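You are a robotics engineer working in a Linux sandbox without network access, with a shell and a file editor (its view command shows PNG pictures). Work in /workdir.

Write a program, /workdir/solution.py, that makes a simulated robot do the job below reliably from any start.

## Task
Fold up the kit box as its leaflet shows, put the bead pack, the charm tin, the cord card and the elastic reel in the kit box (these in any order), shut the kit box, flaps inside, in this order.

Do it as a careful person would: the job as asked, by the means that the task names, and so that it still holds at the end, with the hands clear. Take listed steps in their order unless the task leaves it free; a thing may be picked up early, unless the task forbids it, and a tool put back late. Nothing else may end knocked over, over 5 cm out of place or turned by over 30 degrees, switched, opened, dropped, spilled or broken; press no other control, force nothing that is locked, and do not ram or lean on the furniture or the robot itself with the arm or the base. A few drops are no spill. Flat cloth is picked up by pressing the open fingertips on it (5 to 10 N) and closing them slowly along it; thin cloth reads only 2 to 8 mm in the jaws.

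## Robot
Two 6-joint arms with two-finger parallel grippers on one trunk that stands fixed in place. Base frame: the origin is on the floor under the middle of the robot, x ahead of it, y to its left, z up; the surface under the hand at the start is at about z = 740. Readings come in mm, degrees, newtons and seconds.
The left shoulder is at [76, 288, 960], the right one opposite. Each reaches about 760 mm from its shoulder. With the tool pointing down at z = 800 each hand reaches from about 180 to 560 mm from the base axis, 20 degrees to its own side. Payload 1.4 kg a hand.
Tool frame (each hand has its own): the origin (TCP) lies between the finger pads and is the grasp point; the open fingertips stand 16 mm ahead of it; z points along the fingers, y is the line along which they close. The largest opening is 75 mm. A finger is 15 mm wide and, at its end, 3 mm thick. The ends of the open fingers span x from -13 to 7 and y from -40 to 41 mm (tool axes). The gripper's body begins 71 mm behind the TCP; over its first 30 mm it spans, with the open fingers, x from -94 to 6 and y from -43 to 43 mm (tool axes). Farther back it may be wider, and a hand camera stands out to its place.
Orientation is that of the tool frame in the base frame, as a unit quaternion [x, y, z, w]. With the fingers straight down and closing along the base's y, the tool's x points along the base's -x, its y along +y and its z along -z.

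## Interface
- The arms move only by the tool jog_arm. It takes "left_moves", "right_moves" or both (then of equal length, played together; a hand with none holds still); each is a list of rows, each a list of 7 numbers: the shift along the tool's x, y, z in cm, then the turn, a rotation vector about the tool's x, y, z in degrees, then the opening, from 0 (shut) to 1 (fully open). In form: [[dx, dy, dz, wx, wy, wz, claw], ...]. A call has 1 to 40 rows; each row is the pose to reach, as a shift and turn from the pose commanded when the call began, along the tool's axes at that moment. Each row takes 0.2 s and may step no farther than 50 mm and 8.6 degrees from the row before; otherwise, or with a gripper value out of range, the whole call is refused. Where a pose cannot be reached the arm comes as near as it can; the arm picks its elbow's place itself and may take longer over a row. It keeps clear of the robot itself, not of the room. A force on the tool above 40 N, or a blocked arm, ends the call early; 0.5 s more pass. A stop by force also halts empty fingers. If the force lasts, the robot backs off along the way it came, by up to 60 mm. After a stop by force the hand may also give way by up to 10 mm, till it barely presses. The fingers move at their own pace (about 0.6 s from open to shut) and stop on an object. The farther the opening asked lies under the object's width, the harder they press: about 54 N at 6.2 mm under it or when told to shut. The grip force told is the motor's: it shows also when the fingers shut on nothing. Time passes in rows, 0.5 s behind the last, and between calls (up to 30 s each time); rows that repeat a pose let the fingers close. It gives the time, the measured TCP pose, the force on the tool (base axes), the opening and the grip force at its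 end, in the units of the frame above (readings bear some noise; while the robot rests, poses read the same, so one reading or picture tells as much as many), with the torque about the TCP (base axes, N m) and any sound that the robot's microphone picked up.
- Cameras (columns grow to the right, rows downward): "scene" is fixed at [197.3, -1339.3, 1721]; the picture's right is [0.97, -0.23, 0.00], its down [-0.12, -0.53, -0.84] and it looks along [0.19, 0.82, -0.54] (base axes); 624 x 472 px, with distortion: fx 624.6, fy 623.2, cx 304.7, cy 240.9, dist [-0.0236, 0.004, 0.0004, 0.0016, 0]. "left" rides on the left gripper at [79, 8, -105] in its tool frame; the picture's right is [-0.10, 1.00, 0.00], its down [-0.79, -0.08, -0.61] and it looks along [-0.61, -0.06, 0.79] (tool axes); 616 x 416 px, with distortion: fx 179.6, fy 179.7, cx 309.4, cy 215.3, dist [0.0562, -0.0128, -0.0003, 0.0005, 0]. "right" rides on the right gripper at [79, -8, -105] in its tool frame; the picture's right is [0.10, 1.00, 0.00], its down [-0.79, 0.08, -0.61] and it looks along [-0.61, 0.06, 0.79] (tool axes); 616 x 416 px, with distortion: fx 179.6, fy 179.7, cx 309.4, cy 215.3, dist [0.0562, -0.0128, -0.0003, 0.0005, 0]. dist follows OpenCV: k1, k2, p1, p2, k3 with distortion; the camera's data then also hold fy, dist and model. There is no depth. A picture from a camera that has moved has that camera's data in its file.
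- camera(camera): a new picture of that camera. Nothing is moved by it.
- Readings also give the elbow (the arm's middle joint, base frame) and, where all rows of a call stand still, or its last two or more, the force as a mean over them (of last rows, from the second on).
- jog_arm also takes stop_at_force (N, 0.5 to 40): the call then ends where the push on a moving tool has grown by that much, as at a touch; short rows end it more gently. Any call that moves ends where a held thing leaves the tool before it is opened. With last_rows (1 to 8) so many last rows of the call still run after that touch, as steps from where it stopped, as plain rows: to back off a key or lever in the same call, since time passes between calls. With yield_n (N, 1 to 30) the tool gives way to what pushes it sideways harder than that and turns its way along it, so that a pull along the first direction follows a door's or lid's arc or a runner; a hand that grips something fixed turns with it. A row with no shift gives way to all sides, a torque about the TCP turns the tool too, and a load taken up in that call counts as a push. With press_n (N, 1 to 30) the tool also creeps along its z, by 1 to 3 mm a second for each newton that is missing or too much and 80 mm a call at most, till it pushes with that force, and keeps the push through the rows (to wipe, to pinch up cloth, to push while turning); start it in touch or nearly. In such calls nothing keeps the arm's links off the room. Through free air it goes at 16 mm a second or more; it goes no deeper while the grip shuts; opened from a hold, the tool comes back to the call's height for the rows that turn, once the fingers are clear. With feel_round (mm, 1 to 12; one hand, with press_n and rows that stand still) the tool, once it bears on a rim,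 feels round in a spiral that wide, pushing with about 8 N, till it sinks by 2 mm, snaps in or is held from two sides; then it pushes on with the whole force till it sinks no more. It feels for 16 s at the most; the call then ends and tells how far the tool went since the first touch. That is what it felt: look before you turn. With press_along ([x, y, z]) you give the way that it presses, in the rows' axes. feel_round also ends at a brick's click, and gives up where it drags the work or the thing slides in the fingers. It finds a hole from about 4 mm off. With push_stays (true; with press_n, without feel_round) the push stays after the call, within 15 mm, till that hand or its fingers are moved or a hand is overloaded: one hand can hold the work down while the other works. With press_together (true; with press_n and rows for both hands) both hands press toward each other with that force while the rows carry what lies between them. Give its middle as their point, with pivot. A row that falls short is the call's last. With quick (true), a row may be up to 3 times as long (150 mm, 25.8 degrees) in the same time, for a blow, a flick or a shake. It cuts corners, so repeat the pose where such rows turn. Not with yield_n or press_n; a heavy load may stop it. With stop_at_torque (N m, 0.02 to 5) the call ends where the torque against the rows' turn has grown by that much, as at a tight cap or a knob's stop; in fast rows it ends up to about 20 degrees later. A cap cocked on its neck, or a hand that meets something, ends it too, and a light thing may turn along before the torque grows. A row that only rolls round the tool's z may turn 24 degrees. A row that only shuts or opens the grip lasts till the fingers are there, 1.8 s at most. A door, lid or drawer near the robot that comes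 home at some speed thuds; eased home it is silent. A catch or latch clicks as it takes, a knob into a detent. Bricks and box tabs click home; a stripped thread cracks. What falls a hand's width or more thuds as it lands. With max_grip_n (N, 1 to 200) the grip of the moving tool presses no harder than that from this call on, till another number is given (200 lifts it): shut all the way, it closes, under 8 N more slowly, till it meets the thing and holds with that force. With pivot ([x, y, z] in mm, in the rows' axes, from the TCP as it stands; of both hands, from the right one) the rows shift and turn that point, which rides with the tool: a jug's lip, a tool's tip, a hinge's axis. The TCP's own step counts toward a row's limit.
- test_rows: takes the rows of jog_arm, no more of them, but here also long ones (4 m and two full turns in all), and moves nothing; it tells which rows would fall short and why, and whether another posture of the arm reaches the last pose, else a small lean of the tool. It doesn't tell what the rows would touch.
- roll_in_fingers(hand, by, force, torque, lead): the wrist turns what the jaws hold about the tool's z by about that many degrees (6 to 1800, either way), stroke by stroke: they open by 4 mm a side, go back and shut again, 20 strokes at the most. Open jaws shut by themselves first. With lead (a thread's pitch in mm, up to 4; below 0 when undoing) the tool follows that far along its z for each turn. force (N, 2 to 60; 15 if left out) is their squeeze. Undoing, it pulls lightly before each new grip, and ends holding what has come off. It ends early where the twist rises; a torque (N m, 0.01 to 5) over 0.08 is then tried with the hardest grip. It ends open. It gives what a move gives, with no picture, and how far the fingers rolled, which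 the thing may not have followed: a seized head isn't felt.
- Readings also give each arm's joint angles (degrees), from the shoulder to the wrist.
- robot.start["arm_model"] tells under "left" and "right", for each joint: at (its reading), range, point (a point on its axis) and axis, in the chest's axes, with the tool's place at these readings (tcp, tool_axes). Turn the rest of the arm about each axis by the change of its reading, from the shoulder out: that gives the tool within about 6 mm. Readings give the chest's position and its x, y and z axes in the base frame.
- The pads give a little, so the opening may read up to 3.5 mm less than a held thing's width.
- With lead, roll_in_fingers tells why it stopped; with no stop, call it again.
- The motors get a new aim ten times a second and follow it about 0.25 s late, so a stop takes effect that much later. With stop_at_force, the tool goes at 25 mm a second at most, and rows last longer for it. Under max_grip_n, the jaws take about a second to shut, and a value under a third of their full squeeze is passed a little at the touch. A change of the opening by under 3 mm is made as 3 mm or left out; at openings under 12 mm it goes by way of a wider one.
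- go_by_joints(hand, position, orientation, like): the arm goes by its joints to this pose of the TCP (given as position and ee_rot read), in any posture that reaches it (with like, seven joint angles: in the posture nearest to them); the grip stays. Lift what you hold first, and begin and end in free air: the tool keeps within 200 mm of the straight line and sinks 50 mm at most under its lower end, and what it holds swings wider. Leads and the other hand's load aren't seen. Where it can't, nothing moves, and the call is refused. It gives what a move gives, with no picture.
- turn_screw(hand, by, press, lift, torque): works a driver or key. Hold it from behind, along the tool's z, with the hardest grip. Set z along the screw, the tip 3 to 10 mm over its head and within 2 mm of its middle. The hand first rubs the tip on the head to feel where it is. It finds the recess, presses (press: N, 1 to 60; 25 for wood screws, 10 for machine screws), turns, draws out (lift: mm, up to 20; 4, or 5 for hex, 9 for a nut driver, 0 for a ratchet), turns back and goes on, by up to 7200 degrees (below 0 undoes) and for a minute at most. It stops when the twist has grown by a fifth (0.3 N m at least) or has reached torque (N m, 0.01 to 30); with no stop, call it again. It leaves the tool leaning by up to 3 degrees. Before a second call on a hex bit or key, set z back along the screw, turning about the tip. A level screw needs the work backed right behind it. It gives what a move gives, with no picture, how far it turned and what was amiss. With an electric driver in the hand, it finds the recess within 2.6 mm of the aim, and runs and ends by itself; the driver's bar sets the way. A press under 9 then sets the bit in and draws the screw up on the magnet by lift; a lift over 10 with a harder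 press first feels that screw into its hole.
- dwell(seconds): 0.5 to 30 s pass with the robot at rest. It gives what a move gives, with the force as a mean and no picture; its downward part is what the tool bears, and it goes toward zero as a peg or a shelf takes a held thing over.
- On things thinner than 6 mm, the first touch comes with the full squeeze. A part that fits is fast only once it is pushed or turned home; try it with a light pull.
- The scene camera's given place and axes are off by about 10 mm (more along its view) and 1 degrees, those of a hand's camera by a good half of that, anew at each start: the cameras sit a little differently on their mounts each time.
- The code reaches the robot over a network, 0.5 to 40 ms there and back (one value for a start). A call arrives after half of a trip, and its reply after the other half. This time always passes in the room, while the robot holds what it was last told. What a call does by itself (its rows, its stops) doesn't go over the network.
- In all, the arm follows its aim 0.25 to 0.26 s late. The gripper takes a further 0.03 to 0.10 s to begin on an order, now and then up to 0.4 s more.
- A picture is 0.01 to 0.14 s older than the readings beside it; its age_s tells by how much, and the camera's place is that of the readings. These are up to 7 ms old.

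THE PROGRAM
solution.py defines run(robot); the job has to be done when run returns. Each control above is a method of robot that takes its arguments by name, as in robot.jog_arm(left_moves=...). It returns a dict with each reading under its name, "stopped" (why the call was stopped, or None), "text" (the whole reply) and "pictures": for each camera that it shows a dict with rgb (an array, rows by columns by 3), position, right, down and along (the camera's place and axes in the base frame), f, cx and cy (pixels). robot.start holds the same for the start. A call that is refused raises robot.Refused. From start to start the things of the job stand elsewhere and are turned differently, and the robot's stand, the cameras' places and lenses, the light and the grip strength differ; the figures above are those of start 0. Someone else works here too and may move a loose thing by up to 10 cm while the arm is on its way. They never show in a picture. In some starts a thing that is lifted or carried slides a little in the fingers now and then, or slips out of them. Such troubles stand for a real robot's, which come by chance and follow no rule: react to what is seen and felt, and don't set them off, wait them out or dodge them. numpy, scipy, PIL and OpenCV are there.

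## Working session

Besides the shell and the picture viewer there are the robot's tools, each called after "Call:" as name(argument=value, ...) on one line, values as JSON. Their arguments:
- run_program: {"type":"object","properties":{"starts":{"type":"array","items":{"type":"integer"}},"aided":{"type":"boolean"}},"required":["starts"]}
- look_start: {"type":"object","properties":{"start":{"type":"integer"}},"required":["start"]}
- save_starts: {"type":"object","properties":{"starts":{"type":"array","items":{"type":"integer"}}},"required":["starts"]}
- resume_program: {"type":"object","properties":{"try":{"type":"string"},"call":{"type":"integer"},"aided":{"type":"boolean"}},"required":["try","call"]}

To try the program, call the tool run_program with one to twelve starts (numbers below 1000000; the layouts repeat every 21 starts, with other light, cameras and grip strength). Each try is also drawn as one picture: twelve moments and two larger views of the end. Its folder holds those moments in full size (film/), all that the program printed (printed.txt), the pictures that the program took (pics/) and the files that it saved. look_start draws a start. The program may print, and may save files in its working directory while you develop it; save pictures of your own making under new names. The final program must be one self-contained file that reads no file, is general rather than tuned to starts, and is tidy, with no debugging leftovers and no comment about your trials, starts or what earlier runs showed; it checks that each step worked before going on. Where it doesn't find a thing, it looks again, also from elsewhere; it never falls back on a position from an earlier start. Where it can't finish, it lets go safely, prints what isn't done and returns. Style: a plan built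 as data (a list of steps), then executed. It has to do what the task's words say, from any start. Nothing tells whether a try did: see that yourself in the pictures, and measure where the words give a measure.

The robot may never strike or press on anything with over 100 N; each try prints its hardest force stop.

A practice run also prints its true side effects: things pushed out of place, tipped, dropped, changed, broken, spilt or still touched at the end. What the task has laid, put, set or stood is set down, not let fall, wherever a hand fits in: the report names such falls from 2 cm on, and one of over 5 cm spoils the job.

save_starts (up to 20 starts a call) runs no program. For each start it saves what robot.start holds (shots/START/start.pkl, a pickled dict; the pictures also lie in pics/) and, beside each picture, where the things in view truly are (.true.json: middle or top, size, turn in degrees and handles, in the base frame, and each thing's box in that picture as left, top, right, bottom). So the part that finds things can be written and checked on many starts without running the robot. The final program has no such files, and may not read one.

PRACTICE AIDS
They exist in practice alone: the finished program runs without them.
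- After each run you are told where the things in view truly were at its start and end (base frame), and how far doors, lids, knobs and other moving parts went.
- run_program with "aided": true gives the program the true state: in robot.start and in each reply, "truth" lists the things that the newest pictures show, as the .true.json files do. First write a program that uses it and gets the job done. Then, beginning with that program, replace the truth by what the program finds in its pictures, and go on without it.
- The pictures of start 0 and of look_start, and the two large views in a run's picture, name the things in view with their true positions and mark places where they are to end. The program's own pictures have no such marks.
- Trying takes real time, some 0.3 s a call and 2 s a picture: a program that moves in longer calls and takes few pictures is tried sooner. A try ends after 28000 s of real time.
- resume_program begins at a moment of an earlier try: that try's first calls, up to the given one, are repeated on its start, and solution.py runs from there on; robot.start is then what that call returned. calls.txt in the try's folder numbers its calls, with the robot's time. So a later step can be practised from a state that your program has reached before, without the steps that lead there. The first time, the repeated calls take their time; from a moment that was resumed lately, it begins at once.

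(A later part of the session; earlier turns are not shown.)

```bash
cd /workdir && ls && ls src dev dev/bak runs && cmp solution.py dev/bak/solution083.py && wc -l src/*.py
```

```text
dev
log.txt
pics
runs
shots
solution.py
src
start0
v
dev:
b.py
ba.py
bak
body.py
body2.py
cal19.pkl
cal19b.pkl
cases.pkl
close.pkl
colr.pkl
dry.py
ds.py
e1.py
e10.py
e11.py
e12.py
e13.py
e14.py
e15.py
e16.py
e17.py
e18.py
e19.py
e2.py
e20.py
e21.py
e22.py
e23.py
e24.py
e25.py
e26.py
e27.py
e28.py
e29.py
e3.py
e30.py
e31.py
e32.py
e33.py
e34.py
e35.py
e36.py
e37.py
e38.py
e39.py
e4.py
e5.py
e6.py
e7.py
e8.py
e9.py
ears.py
ed.py
ends.py
feats.pkl
flat.py
inbox.py
kin.py
last.sh
lay.py
ld.py
lf.sh
lf2.sh
lg.sh
lib0.py
lib1.py
lint.py
looks.pkl
looks0.pkl
mk.py
model.py
mont.py
ops.py
ov.py
p1.py
p2.py
p3.py
p4.py
p5.py
p6.py
pic.py
placed.py
rect.py
rig2.py
rig3.py
show.py
sm.sh
spots.pkl
st.py
t.py
t_arm.py
t_arm2.py
t_arm3.py
t_arm4.py
t_cal.py
t_case.py
t_close.py
t_col.py
t_colr.py
t_feat.py
t_fit.py
t_fold.py
t_g.py
t_goods.py
t_grasp.py
t_lead.py
t_lf.py
t_lf2.py
t_look.py
t_m.py
t_map.py
t_mask.py
t_mid.py
t_oh.py
t_pk.py
t_plan.py
t_scan.py
t_shut.py
t_spot.py
t_spots.py
t_sur.py
t_tab.py
t_tin.py
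t_v.py
t_view.py
tabs.pkl
template.png
top.py
trk19.pkl
w.sh
wrap.py
x1.py
x2.py

dev/bak:
solution083.py
src073
src079
src079b
src081
src082
src083
src_055

runs:
002_start1
003_start2
004_start19
005_start19
006_start19
007_start19
008_start19
009_start19
010_start19
011_start19
012_start19
013_start19
014_start19
015_start19
016_start19
017_start19
018_start19
019_start19
020_start19
021_start19
022_start19
023_start19
024_start19
025_start19
026_start19
027_start19
028_start19
029_start19
030_start19
031_start19
032_start19
033_start19
034_start19
035_start19
036_start19
037_start19
038_start19
039_start19
040_start19
041_start19
042_start19
043_start19
044_start1
044_start3
044_start4
044_start7
045_start1
045_start3
045_start7
046_start0
046_start18
046_start19
046_start8
047_start0
047_start18
047_start19
047_start8
048_start0
048_start18
048_start19
048_start8
049_start0
049_start18
049_start19
049_start8
050_start0
051_start0
052_start0
052_start1
052_start18
052_start19
052_start2
052_start8
053_start1
053_start19
054_start1
054_start14
054_start19
055_start1
055_start14
055_start19
056_start0
056_start18
056_start9
057_start0
057_start18
057_start9
058_start0
058_start10
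058_start18
059_start0
060_start0
061_start0
062_start0
063_start0
064_start0
065_start0
066_start0
067_start0
068_start0
069_start1
069_start14
069_start3
069_start4
069_start5
069_start6
069_start7
069_start9
070_start0
071_start6
072_start1
072_start10
072_start12
072_start14
072_start3
072_start4
072_start5
072_start6
072_start7
072_start8
073_start106
073_start108
073_start109
073_start110
073_start111
073_start117
073_start118
073_start121
073_start122
073_start124
078_start109
079_start126
079_start128
079_start133
079_start134
079_start135
079_start136
079_start137
079_start138
079_start140
079_start141
079_start144
079_start146
080_start135
081_start148
081_start150
081_start151
081_start152
081_start153
081_start159
081_start160
081_start163
081_start164
081_start165
081_start166
081_start167
082_start168
082_start169
082_start170
082_start175
082_start176
082_start177
082_start178
082_start179
082_start182
082_start183
082_start184
082_start188
083_start189
083_start190
083_start191
083_start192
083_start193
083_start194
083_start195
083_start196
083_start197
083_start198
083_start199
083_start200
084_start190
084_start201
084_start202
084_start203
084_start204
084_start205
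084_start206
084_start207
084_start208
084_start209
084_start211
084_start219

src:
a_geometry.py
b_card.py
c_vision.py
d_motion.py
e_scene.py
f_planner.py
g_strokes.py
h_job.py
i_steps.py
   234 src/a_geometry.py
   128 src/b_card.py
   384 src/c_vision.py
   248 src/d_motion.py
   125 src/e_scene.py
   161 src/f_planner.py
   132 src/g_strokes.py
   261 src/h_job.py
   616 src/i_steps.py
  2289 total
```

```bash
cd /workdir && cat src/i_*.py
```

```text
# ---------------------------------------------------------------- the steps

class Step:
    """One step of the job.

    `result` holds the angles at which it leaves creases and `ranges` the angles to try when looking how they stand.
    `find_teams` lists the ways for the hands to do it; `perform` does it in one of them and checks the effect.
    """
    title, result, ranges, known_teams = "", {}, {}, None

    def card(self, done=False, without=(), also=None):
        """Points on the card as it stands before or after this step, with some creases bent otherwise."""
        angles = {name: angle for step in PLAN[:PLAN.index(self) + done] for name, angle in step.result.items()}
        return card_points({**angles, **(also or {})}, without)

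    def teams(self, job):
        self.known_teams = self.known_teams or self.find_teams()
        return self.known_teams

    def take_stock(self, job):
        """See how things stand after a failure; gives whether the step is done after all."""
        job.review(self.ranges)
        return False


class FoldUp(Step):
    """Bend a flat panel so far that it springs back to where it belongs.

    One finger presses the card onto the table, the other grips the panel's edge, and a roll of the hand takes the
    edge up.  Each such stroke leaves the panel steeper, till the jaws can shut and so fold it over.
    """
    LEVEL, ROLL, PRESS, DEEPEST = -2.3, 27.0, 21.0, 42.0

    def __init__(self, name, bend, rest, short, alongs):
        self.name, self.bend, self.rest, self.short, self.alongs = name, bend, rest, short, alongs
        self.title, self.result, self.width = f"fold up the {name}", {name: rest}, PANELS[name].width
        self.ranges = {name: np.arange(0, rest + 25, 3)}
        self.push = -self.PRESS * Z - 3 * PANELS[name].outward

    def find_teams(self):
        first, last = self.inside(0), self.inside(90)
        keys = [(first, self.LEVEL, OPENING), (first, self.ROLL, OPENING), (last, self.ROLL, 10)]
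        return [(part,) for hand in HANDS for part in clear_of(self.card(without=[self.name]), parts(
            hand, partial(astride, self.name), keys, self.alongs, (14, 22, 7), (1, -1), gap=OPENING, push=self.push))]

    def inside(self, angle, spare=5.0):
        """How far inside the crease the inner finger stands, so that the outer one clears a panel at this angle."""
        return min(OPENING - spare - self.width * cos(angle), self.DEEPEST)

    def opening(self, inside, roll, angle):
        """The opening at which the outer finger touches the panel: at its edge first, later on its face."""
        if angle < 90 + roll:
            return inside * cos(roll) + self.width * cos(angle - roll)
        return (inside * sin(angle) + HALF_CARD * (1 + cos(angle))) / sin(angle - roll)

    def stroke(self, arms, part, begin, inside):
        """Take the panel on from an angle; gives the angle to which it was to be bent."""
        hand, flat = part.hand, begin < 10
        at, push, start = partial(part.stroke, inside), {hand: self.push}, self.LEVEL * flat

        def lifted(roll):
            slope = sin(begin - start) + inside * (sin(roll) - sin(start)) / self.width
            return roll + np.degrees(np.arcsin(min(slope, 0.95)))

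        def grip(roll, squeeze, **options):
            gap = self.opening(inside, roll, lifted(roll))
            told = max(gap - 12, self.opening(inside, roll, roll + 78), last)
            arms.go({hand: at(roll, gap)}, push, {hand: told}, degrees=2, max_grip_n=squeeze, **options)

        closing = lifted(self.ROLL) > self.ROLL + 55
        end = self.bend if closing else lifted(self.ROLL)
        last = self.opening(inside, self.ROLL, end) - (1 if closing else 7)
        arms.go({hand: shift(z=8) @ at(start, OPENING)})
        arms.go({hand: shift(z=-1) @ at(start, OPENING)}, {hand: -1.5 * Z}, mm=4, hold=1)
        arms.go({hand: at(start, OPENING)}, {hand: -self.PRESS * Z})
        before = np.inf
        while arms.gap(hand) < before - 1.5:
            before = arms.gap(hand)
            grip(start, 13, hold=2)
        grip(13, 13 if flat else 12)
        grip(self.ROLL, 13 if flat else 8)
        if closing:
            arms.go({hand: at(self.ROLL, last)}, push, {hand: last}, mm=2.5, hold=2, gradually=True, max_grip_n=13)
            arms.wait(12 if end > 140 else 0.5)
        arms.go({hand: at(self.ROLL, arms.gap(hand))}, {hand: -8 * Z})
        arms.go({hand: at(self.ROLL, OPENING)}, {hand: -4 * Z}, {hand: OPENING}, mm=12, gradually=True, max_grip_n=200)
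        return end

    def perform(self, job, part):
        arms, tracker, above = job.arms, job.tracker, part.stroke(self.inside(0), 0, OPENING)
        job.approach({part.hand: above}, gap={part.hand: OPENING})
        spare = 5.0
        while spare < 10:
            begin = tracker.angles[self.name]
            end = self.stroke(arms, part, begin, self.inside(begin, spare))
            arms.go({part.hand: [shift(z=35) @ arms.aim(part.hand), shift(z=85) @ above]}, hold=1)
            job.measure({self.name: np.arange(max(begin - 9, 0), max(0.6 * end, begin) + 12, 3)}, mm=8)
            if tracker.angles[self.name] > self.rest - self.short:
                return
            spare += 2.5 * (tracker.angles[self.name] < begin + 4)
        raise Failed(f"it stands at {tracker.angles[self.name]:.0f} degrees")


class FoldEar(Step):
    """Swing an ear in past its place, so that it springs back to lie along the wall."""

    def __init__(self, hand, end):
        self.hand, self.name, self.side = hand, f"{hand} {end} ear", f"{hand} side"
        self.title, self.result = f"fold in the {self.name}", {self.name: 88}
        self.ranges = {self.side: np.arange(58, 97, 4), self.name: np.arange(-8, 121, 6)}

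    def with_holders(self, workers):
        spots = [(-SIGN[self.hand] * x, 0) for x in (35, 15)]
        return pairs(clear_of(self.card(without=[self.name]), workers, -3),
                     clear_of(self.card(done=True), holders(OTHER[self.hand], spots, OUTWARD[OTHER[self.hand]])))

    def check(self, job):
        job.tracker.expect_angles(self.result)
        angles = job.review(self.ranges)
        if angles[self.name] < 74:
            raise Failed(f"it stands at {angles[self.name]:.0f} degrees")


class FoldBackEar(FoldEar):
    def __init__(self, hand):
        super().__init__(hand, "back")

    def find_teams(self):
        keys = [(-45, 45), (25,), (90,), (165,)]
        return self.with_holders(parts(self.hand, partial(at_back_ear, self.hand), keys, (50, 25, 75), (0, 18)))

    def perform(self, job, worker, holder):
        arms, hand, stroke = job.arms, self.hand, worker.stroke
        job.approach({hand: stroke(-45, 45), holder.hand: holder.stroke()})
        job.hold(holder, 10)
        arms.go({hand: stroke(-45, 45)})
        for begin, end in ((-20, 25), (25, 80), (80, 140), (140, 165)):
            push = 1.2 * np.array([-SIGN[hand] * cos(end), -sin(end), 0])
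            arms.go({hand: [stroke(angle) for angle in np.linspace(begin, end, 6)[1:]]}, push={hand: push}, mm=10)
        arms.go({hand: [stroke(angle) for angle in (140, 115, 90, 70)]}, mm=15)
        self.check(job)


class FoldFrontEar(FoldEar):
    def __init__(self, hand):
        super().__init__(hand, "front")

    def find_teams(self):
        keys = [(-5,), (90,), (170,)]
        workers = parts(self.hand, partial(on_front_ear, self.hand), keys, (10, 25, 40), (10, 24), gap=6)
        return self.with_holders(workers)

    def perform(self, job, worker, holder):
        arms, hand, stroke = job.arms, self.hand, worker.stroke
        begin = job.tracker.angles[self.name] - 5
        job.approach({hand: stroke(begin), holder.hand: holder.stroke()}, gap={hand: 42})
        job.hold(holder, 10)
        arms.go({hand: stroke(begin)})
        arms.go({hand: stroke(begin + 15)}, gap={hand: 22})
        arms.go({hand: stroke(begin + 35)}, gap={hand: 6}, hold=3)
        arms.go({hand: [stroke(angle) for angle in np.linspace(begin + 45, 170, 14)]}, mm=10, degrees=8, hold=2)
        arms.go({hand: [stroke(angle) for angle in (160, 140, 120, 100, 88)]}, gap={hand: 12}, degrees=8)
        self.check(job)


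class LockFront(Step):
    """Raise the front wall, roll the inner wall over the ears and press its tabs into their slots."""
    title, result = "raise and lock the front wall", {"front wall": 90, "wall top": 81, "inner wall": 98}
    ranges = {"front wall": np.arange(0, 91, 6), "wall top": (0, 28, 54, 80), "inner wall": np.arange(0, 99, 14)}
    TILT = about(np.array([0.0, 260.0, 0.0]), X, -5.5)

    def find_teams(self):
        keys, teams = [(-8,), (12,), (90,), (150,), (200,), (250,)], []
        for hand, s in SIGN.items():
            workers = parts(hand, at_front, keys, (-s, s), s * np.array([10, -15, 35, -35]), (25, 12, 38))
            grips = parts(OTHER[hand], on_side, [()], (OTHER[hand], hand), (90, 270), (15, 28), (42, 30), push=-9 * Z)
            teams += pairs(workers, grips, 25)
        return teams

    def get_under(self, arms, worker, holder):
        """Tip the front off the table and slide the other hand's fingers under it."""
        wedge, grip = worker.stroke(12), holder.stroke()
        wedge = shift(z=8 - tip_of(wedge)[2]) @ wedge
        arms.go({holder.hand: self.TILT @ grip, worker.hand: shift(y=-32, z=40) @ wedge})
        arms.go({worker.hand: shift(y=-28) @ wedge})
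        arms.go({worker.hand: wedge}, mm=8)
        pushes = {holder.hand: (0, -2, -2), worker.hand: (0, 2, 2)}
        arms.go({holder.hand: grip, worker.hand: wedge}, pushes, mm=5, hold=2)

    @staticmethod
    def upright(worker, y, z):
        side, along, pitch = worker.stroke.args
        return reach((along, y, z), turn(Y, side * pitch) @ attitude(270, 0, 0, side))

    @staticmethod
    def take_up(job, worker, wall, curl):
        """Raise a front that is curled already with the outer finger, and bring the inner one down on it."""
        arms, hand, at = job.arms, worker.hand, partial(round_front, *worker.stroke.args)
        stages = np.linspace(min(90 + curl, 200), 220, 6)
        path = [at(stages[0], angle, OPENING)[0] for angle in np.linspace(wall, 90, 5)]
        first = shift(y=-10, z=-2) @ path[0]
        arms.go({hand: shift(z=30) @ first @ shift(z=-60)}, gap={hand: OPENING})
        arms.go({hand: [first @ shift(z=-60), first]}, mm=15)
        job.braced(hand, path, 3 * Y, mm=6)
        job.steer({hand: path[-1]}, 2)
        for stage in stages:
            T, gap = at(stage)
            push = np.array([0, np.interp(stage, [170, 220], [4, 0]), -np.interp(stage, stages[[0, 2]], [0, 5])])
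            job.braced(hand, T, push, gap={hand: gap}, mm=4, hold=1, gradually=True)
        return stages[-1]

    def roll(self, job, worker, begin, between):
        """Push the front up and over.  Where the inner wall lands on an ear, shutting the jaws levers it past."""
        hand, stroke = worker.hand, worker.stroke
        for _ in range(3):
            contact = partial(front_contact, stroke.args[1])
            stage = job.follow(hand, stroke, contact, front_force, begin, 250, front_gap, between)
            if stage > 235:
                return
            if stage < 165:
                break
            begin = 185
            job.braced(hand, self.upright(worker, -57, 36), -5 * Z, gap={hand: 17}, mm=4, hold=3)
            job.braced(hand, stroke(begin), np.zeros(3), gap={hand: front_gap(begin)}, mm=5, hold=1, gradually=True)
        raise Failed("the inner wall does not go over")

    def squeeze(self, arms, worker):
        """Shut the jaws on the walls low down, where the tabs do not jam on the floor."""
        hand, at = worker.hand, partial(self.upright, worker)
        for force in (4, 8, 12):
            arms.go({hand: at(-53, 5)}, {hand: -force * Z}, {hand: 32}, mm=4, hold=2, max_grip_n=200)
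            arms.go({hand: at(-61, 6)}, gap={hand: 0}, mm=2.5, hold=3, gradually=True)
            if arms.gap(hand) < 12:
                return
        raise Failed("the inner wall jams on the floor")

    def grip_lightly(self, arms, worker):
        """Take the walls between the fingers high up, so lightly that the fingers can slide down them."""
        hand, T = worker.hand, self.upright(worker, -61, 19)
        for most in (7.5, 10, 7.5, 9):
            arms.go({hand: T}, gap={hand: 17}, mm=6, hold=1)
            arms.go({hand: T}, gap={hand: 0}, hold=7, max_grip_n=most)
            if arms.gap(hand) < 11 and arms.reply[f"{hand}_grasp_force"] < 17:
                return

    def draw_in(self, arms, worker):
        """Slide down the squeezed walls, which draws the tabs into their slots."""
        hand, at = worker.hand, partial(self.upright, worker)
        for _ in range(3):
            self.squeeze(arms, worker)
            if not self.locked(arms):
                arms.go({hand: at(-61, 6)}, gap={hand: 17}, hold=1)
                self.grip_lightly(arms, worker)
                arms.go({hand: at(-61, 4)}, {hand: -17 * Z}, mm=3, hold=3)
                arms.go({hand: at(-61, 4)}, {hand: -12 * Z}, hold=2, max_grip_n=200)
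            arms.go({hand: arms.pose(hand)}, hold=1)
            if self.locked(arms):
                break
        arms.go({hand: arms.aim(hand)}, gap={hand: 30}, hold=3)
        arms.go({hand: at(-61, 85)})

    def press_home(self, job, worker):
        """Press on the wall's top till the tabs click."""
        arms, hand, at = job.arms, worker.hand, partial(self.upright, worker)
        arms.go({hand: at(-61, 85)}, gap={hand: 0}, hold=3)
        for y in (-60, -57, -63):
            arms.go({hand: at(y, 58)})
            job.steer({hand: at(y, 51)}, 2)
            level = arms.push(hand) * (1, 1, 0)
            for force in (2, 6, 12, 17):
                arms.go({hand: at(y, 46)}, {hand: level - force * Z}, hold=2)
                if self.locked(arms):
                    return
                if arms.tip(hand)[2] < 35:
                    break
            arms.rise(hand, height=62)

    @staticmethod
    def locked(arms):
        return arms.heard.count("click") > 1

    def perform(self, job, worker, holder):
        arms, angles, grip = job.arms, job.tracker.angles, holder.stroke()
        wall, curl = angles["front wall"], angles["wall top"] + angles["inner wall"]

        def keep_up():
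            """The box goes with the hand that pinches it."""
            held = arms.frame @ arms.pose(holder.hand) @ inverse(grip)
            yaw = bearing(*held[:2, 0])
            corner = apply(held, tip_of(grip)) - turn(Z, yaw) @ tip_of(grip)
            job.tracker.expect_place((*corner[:2], yaw))
            arms.frame = on_table(job.tracker.place)

        if not self.locked(arms):
            job.approach({holder.hand: grip, worker.hand: worker.stroke(-8)}, gap={holder.hand: 48})
            job.pinch(holder)
            if curl < 35:
                self.get_under(arms, worker, holder)
            arms.go({holder.hand: grip}, {holder.hand: -12 * Z})
< truncated lines 300-303 >
...       else:
                arms.go({worker.hand: [self.upright(worker, -54, z) for z in (80, 30)]}, gap={worker.hand: 42}, mm=15)
            self.draw_in(arms, worker)
            if not self.locked(arms):
                self.press_home(job, worker)
            job.ease(*HANDS)
            arms.go({holder.hand: arms.aim(holder.hand)}, gap={holder.hand: 24}, hold=2)
        if not self.locked(arms):
            raise Failed("the tabs did not click")
        job.tracker.expect_angles({**self.result, **{f"{h} {n}": 90 for h in HANDS for n in ("side", "front ear")}})
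        job.review({})


class RaiseLid(Step):
    """Lift the lid by its flap, so that it stays far enough off the table for a hand to get behind it."""
    title, result, SLOPE = "raise the lid", {"back wall": 37, "lid": 3}, 88
    ranges = {"back wall": np.arange(0, 57, 4), "lid": np.arange(-4, 33, 4)}

    def find_teams(self):
        workers = parts("left", on_flap, [(0,), (45,), (self.SLOPE,)], (0, -35, 35), (25, 36, 10), (1,), gap=34)
        upright = np.vstack([self.card(), self.card(also={"back wall": 80, "lid": 15})])
        spots = parts("right", pressing, [()], [(35, 8), (0, 0), (0, 18)], (270, 235), (32, 20), (6, 15, 32), (-1,),
                      push=-9 * Z)
        return pairs(workers, clear_of(upright, spots))

    def perform(self, job, worker, holder):
        arms, hand = job.arms, worker.hand
        stroke = partial(worker.stroke, flap=job.tracker.angles["flap"])
        begin = job.tracker.angles["back wall"] + job.tracker.angles["lid"]

        def contact(slope):
            return tip_of(stroke(slope)), unit(tip_of(stroke(slope + 2)) - tip_of(stroke(slope - 2)))

        job.approach({hand: stroke(begin, out=45), holder.hand: holder.stroke()}, gap={hand: 34})
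        job.hold(holder, 10)
        arms.go({hand: stroke(begin, out=45)})
        arms.go({hand: stroke(begin)}, mm=12)
        job.grip(hand, stroke(begin), "flap")
        job.follow(hand, stroke, contact, lambda slope: 2.0, begin, self.SLOPE, step=15)
        arms.wait(5)
        job.braced(hand, [stroke(slope) for slope in (75, 60, 45)], np.zeros(3), mm=20)
        arms.go({hand: stroke(45)}, gap={hand: 40}, hold=2)
        arms.go({hand: stroke(45, out=50)})
        job.tracker.expect_angles(self.result)
        angles = job.review(self.ranges)
        if angles["back wall"] < 22:
            raise Failed("the back wall does not stay up")


class Pack(Step):
    """Take a good from where it lies and set it down on the box's floor."""

    def __init__(self, name):
        self.name, self.good, self.title = name, GOODS[name], f"put the {name} in the box"

    def span(self, camera):
        """The good's size along the jaws, with the camera at a bearing from its length."""
        return self.good.length if camera % 180 else self.good.width

    def obstacles(self):
        """Points on the card and on the goods that are packed before this one."""
        points = [self.card()]
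        for good in (step.good for step in PLAN[:PLAN.index(self)] if isinstance(step, Pack)):
            top = patch(np.subtract(good.slot, 40), np.add(good.slot, 40), 4, 3 + good.height - TABLE)
            points.append(top[good.distance(top, (*good.slot, 0), good.length) < 0])
        return np.vstack(points)

    def best_pick(self, job, hand, camera, pitch):
        """The best grasp that can end with this attitude in the box, and its margin."""
        place, span = job.table.goods[self.name], self.span(camera)
        points = apply(inverse(on_table(place)) @ on_table(job.tracker.place), self.obstacles())
        cameras = camera + np.arange(0, 360, 20 if self.good.round else 180)
        keys, rated = [((0, 0), job.table.foot(place))], [(None, -np.inf)]
        for play in (24, 10):
            picks = parts(hand, grasp, keys, cameras, [pitch], gap=min(span + play, OPENING))
            rated += [(pick, job.planner.margin(pick, on_table([place]), self.name)[0] + pick.cost - 4 * (play < 24))
                      for pick in clear_of(points[norm(points) < 250], picks, 0)]
        return max(rated, key=lambda pair: pair[1])

    def teams(self, job):
        if self.name not in job.table.goods:
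            self.find(job)
        teams, points = [], self.obstacles()
        for hand, camera in itertools.product(("right", "left"), (180, 270, 0, 90)):
            drops = parts(hand, grasp, [(self.good.slot, 3.0)], [camera], (21, 12, 30, 38), gap=self.span(camera) + 6)
            for drop in clear_of(points, drops, 0):
                drop.cost += np.clip(7 - self.best_pick(job, hand, *drop.stroke.args)[1], 0, 50)
                drop.cost += (self.span(camera) > 50) + 2 * (hand == "left")
                teams.append((drop,))
        return teams

    def find(self, job):
        """Look for the good all over the mat, from one pair of poses after another, and for the rest on the way."""
        job.table.goods.pop(self.name, None)
        for views in SURVEY:
            pictures = job.view(views)
            for name, place in job.table.goods.items():
                if not job.spot(name, pictures, place):
                    job.spot(name, pictures)
            if job.spot(self.name, pictures):
                return
        raise Failed("it is not to be seen")

    def take_stock(self, job):
        job.review({})
        self.find(job)
        x, y, _ = apply(inverse(job.arms.frame), [*job.table.goods[self.name][:2], TABLE])
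        inside = abs(x) < 85 and abs(y) < 52
        if inside:
            del job.table.goods[self.name]
        return inside

    def over(self, job, pick, place, height):
        return inverse(job.arms.frame) @ on_table(place) @ pick.stroke((0, 0), job.table.foot(place) + height)

    @staticmethod
    def headway(job, T, least):
        """How high a hand has to go between a pose and the box's floor; the lid may be in between."""
        return least if tip_of(T)[1] < 60 else job.headroom()

    def take(self, job, pick):
        """Look at the good on the way down, feel how high it stands, and shut the fingers on it low down."""
        arms, goods, hand, name = job.arms, job.table.goods, pick.hand, self.name
        first, pictures = goods[name], []

        def over(height):
            return self.over(job, pick, goods[name], height)

        def go_to(height, gap):
            if norm(goods[name][:2] - first[:2]) > 35:
                raise Failed("it has been moved")
            arms.go({hand: over(height)}, gap={hand: gap}, mm=15, hold=1)

        def seen_from(height, *distances):
            go_to(height, OPENING)
            pictures[:] = [arms.picture(hand)]
            return any(job.spot(name, pictures, goods[name], within=mm) for mm in distances)

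        high = self.headway(job, over(0), 95)
        arms.rise(hand, height=max(high, self.headway(job, arms.pose(hand), 100)))
        arms.rise(OTHER[hand], height=job.headroom())
        arms.travel({hand: over(high), OTHER[hand]: None}, gap={hand: OPENING})
        if not (seen_from(85, 60, 130) and (seen_from(42, 60) or seen_from(85, 60, 130))):
            raise Failed("it is gone")
        go_to(20, pick.gap)
        lag = (tip_of(arms.aim(hand)) - arms.tip(hand)) * (1, 1, 0)
        arms.go({hand: shift(*lag) @ over(-9)}, {hand: -1.5 * Z}, mm=6, hold=1)
        higher = arms.tip(hand)[2] - job.table.foot(goods[name]) - HALF_CARD
        if higher > 12:
            raise Failed("a finger stands on something")
        job.spot(name, pictures, goods[name], higher)
        arms.go({hand: shift(*lag) @ over(higher + 10)}, mm=6)
        arms.go({hand: shift(*lag) @ over(higher - 1.5)}, mm=4, hold=1)
        arms.go({hand: arms.aim(hand)}, gap={hand: 0.0}, hold=6, max_grip_n=16)
        return goods.pop(name)

    @staticmethod
    def set_down(arms, hand, T):
        arms.go({hand: shift(z=6) @ T}, mm=12)
        arms.go({hand: shift(z=-4) @ T}, push={hand: -1.5 * Z}, mm=3, hold=1)
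        held = arms.gap(hand)
        arms.go({hand: arms.pose(hand)}, gap={hand: held + 9}, hold=3, max_grip_n=200)
        arms.rise(hand, height=100)
        return held

    def perform(self, job, drop):
        arms, hand, (camera, pitch) = job.arms, drop.hand, drop.stroke.args

        def check(gap):
            if abs(gap - self.span(camera)) > 7:
                raise Failed("it is not between the fingers")

        pick = self.best_pick(job, hand, camera, pitch)[0]
        if pick is None:
            raise Failed("there is no room for the fingers")
        source = self.take(job, pick)
        check(arms.gap(hand))
        try:
            high = self.headway(job, arms.pose(hand), 62)
            arms.go({hand: self.over(job, pick, source, high - BOARD.height)}, mm=20)
            check(arms.gap(hand))
            arms.travel({hand: drop.stroke(self.good.slot, high), OTHER[hand]: None})
            check(arms.gap(hand))
            job.look_again(hand)
            arms.go({hand: drop.stroke(self.good.slot, 52)}, mm=10, hold=1)
            check(self.set_down(arms, hand, drop.stroke(self.good.slot, 3)))
        except Failed:
            if arms.laden(hand):
                arms.rise(hand, height=job.headroom())
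                arms.travel({hand: self.over(job, pick, source, 64)})
                self.set_down(arms, hand, self.over(job, pick, source, 0))
            raise


class Shut(Step):
    """Push the lid over, steer its flap behind the front wall with a finger, and press it down."""
    title, result = "shut the box", {"back wall": 90, "lid": 90, "flap": 90}
    ranges = {"back wall": np.arange(26, 95, 4), "lid": np.arange(0, 101, 4)}
    RADIUS, SPRUNG = 60.0, {"back wall": 50, "lid": 48, "flap": 58}     # where it is pushed; how it stands if let go

    def find_teams(self):
        pushers = parts("left", on_lid, [(37, 3, self.RADIUS, 60, 20), (90, 40, self.RADIUS, 40),
                                         (90, 65, self.RADIUS, 35), (90, 90, self.RADIUS, 35)], (15, 28, 0), (1,))
        guides = parts("right", before_box, [(-45, 43, 60), (-45, 43, 60), (-96, 59, 13), (-50, 51, 13)],
                       (14, 22, 30), (-1,))
        return pairs(pushers, guides)

    def take_stock(self, job):
        angles = job.review(self.ranges)
        return angles["back wall"] + angles["lid"] >= 174

    @staticmethod
    def tuck(job, stroke, front, depth):
        """Sweep the flap in with the right finger and slide it down that finger; gives whether the lid went home."""
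        arms, steer = job.arms, partial(job.steer, most=(4, 7, 9))
        arms.go({"right": front(-98, 59, 13)}, mm=12)
        arms.go({"left": stroke(157)}, push={"left": (0, -1, -2)}, mm=5)
        steer({"left": stroke(159), "right": front(-94, 59, 13)}, 2)
        for y, z, more in ((-78, 59, 0), (-72, 56, 0.4), (-66, 54, 0.6), (-60, 52, 0.6), (-55, 51, 0.5)):
            steer({"left": stroke(158), "right": front(y, z, 13)}, ahead={"right": more * Y})
        for _ in range(5):
            steer({"right": front(depth - 50, 51, 13)})
            if arms.tip("right")[1] > depth - 53:
                break
        for raised in (162, 166, 169, 171, 171, 171):
            steer({"left": stroke(raised), "right": front(depth - 51, 51, 13)})
            if arms.tip("right")[1] < -59:
                break
            if arms.tip("left")[2] < 62.5:
                arms.go({"left": stroke(174), "right": front(-80, 56, 13)}, push={"left": (0, -2, -5)}, mm=8)
                steer({"left": stroke(179)}, 3, most=(2, 2.5, 8))
                return arms.tip("left")[2] < 50.5
        return False

    def perform(self, job, pusher, guide):
        arms, tracker, front = job.arms, job.tracker, guide.stroke
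        wall, lid = tracker.angles["back wall"], tracker.angles["lid"]

        def stroke(raised, off=0.0):
            back = min(raised - lid, 91)
            return pusher.stroke(back, raised - back, self.RADIUS, np.interp(raised, [45, 140], [60, 35]), off)

        def contact(raised):
            return tip_of(stroke(raised)), unit(tip_of(stroke(raised + 4)) - tip_of(stroke(raised - 4)))

        behind = stroke(wall + lid, 14)
        job.approach({"left": shift(y=85) @ behind, "right": front(-45, 43, 60)})
        arms.go({"left": shift(y=70, z=25) @ behind, "right": front(-45, 52, 60)})
        arms.go({"right": front(-45, 43, 60)}, push={"right": (0, 1, -12)}, mm=5, hold=2)
        arms.go({"left": behind}, mm=15)
        tracker.expect_angles(self.SPRUNG)
        if job.follow("left", stroke, contact, lambda raised: 2.0, wall + lid, 153, step=15) < 145:
            raise Failed("the wings do not go in")
        arms.go({"left": stroke(154), "right": front(-45, 48, 60)}, push={"left": (0, -1.2, -2.5)})
        job.steer({"left": stroke(154), "right": front(-47, 54, 60)}, 2)
        arms.go({"right": [front(-75, 60, 60), front(-100, 64, 45)]}, mm=12, push={"right": arms.push("right")})
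        if not any(self.tuck(job, stroke, front, depth) for depth in (0, 2, 4)):
            raise Failed("the flap does not go in")
        job.ease("left")
        tracker.expect_angles(self.result)
        try:
            if not self.take_stock(job):
                raise Failed("the lid stands open")
        except Failed:
            tracker.expect_angles(self.SPRUNG)
            raise


PLAN = [
    FoldUp("left side", 160, 85, 12, (0, 25, -25)), FoldUp("right side", 160, 85, 12, (0, 25, -25)),
    FoldBackEar("left"), FoldFrontEar("left"), FoldBackEar("right"), FoldFrontEar("right"),
    LockFront(),
    FoldUp("flap", 108, 58, 6, (0, 35, -35)),
    FoldUp("left wing", 167, 98, 6, (0, -12, 12)), FoldUp("right wing", 167, 98, 6, (0, -12, 12)),
    RaiseLid(),
    Pack("bead pack"), Pack("cord card"), Pack("charm tin"), Pack("elastic reel"),
    Shut(),
]
ATTEMPTS = 5
TROUBLES = (Failed, ValueError, IndexError)     # where pictures show too little, a fit may also have no solution


def attempt(job, steps):
    """Do the first of these steps; if it fails, look how things stand and try again, in another way if there is one."""
    team = ()
    for tried in range(ATTEMPTS):
        try:
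            if tried:
                job.let_go()
                if steps[0].take_stock(job):
                    return
            team = job.make_ready(steps)
            return steps[0].perform(job, *team)
        except TROUBLES as trouble:
            print(f"{steps[0].title}: {trouble}")
            for part in team:
                part.cost += 1.5
    raise Failed(f"{ATTEMPTS} tries did not do it")


def run(robot):
    job, todo = Job(robot), list(PLAN)
    try:
        job.survey()
        while todo:
            attempt(job, todo)
            todo.pop(0)
    except TROUBLES as trouble:
        print(f"Giving up: {trouble}. Not done: {'; '.join(step.title for step in todo)}.")
    try:
        job.let_go()
        job.arms.rise(*HANDS, height=170)
    except Failed as trouble:
        print(f"The hands may not be clear: {trouble}.")
```

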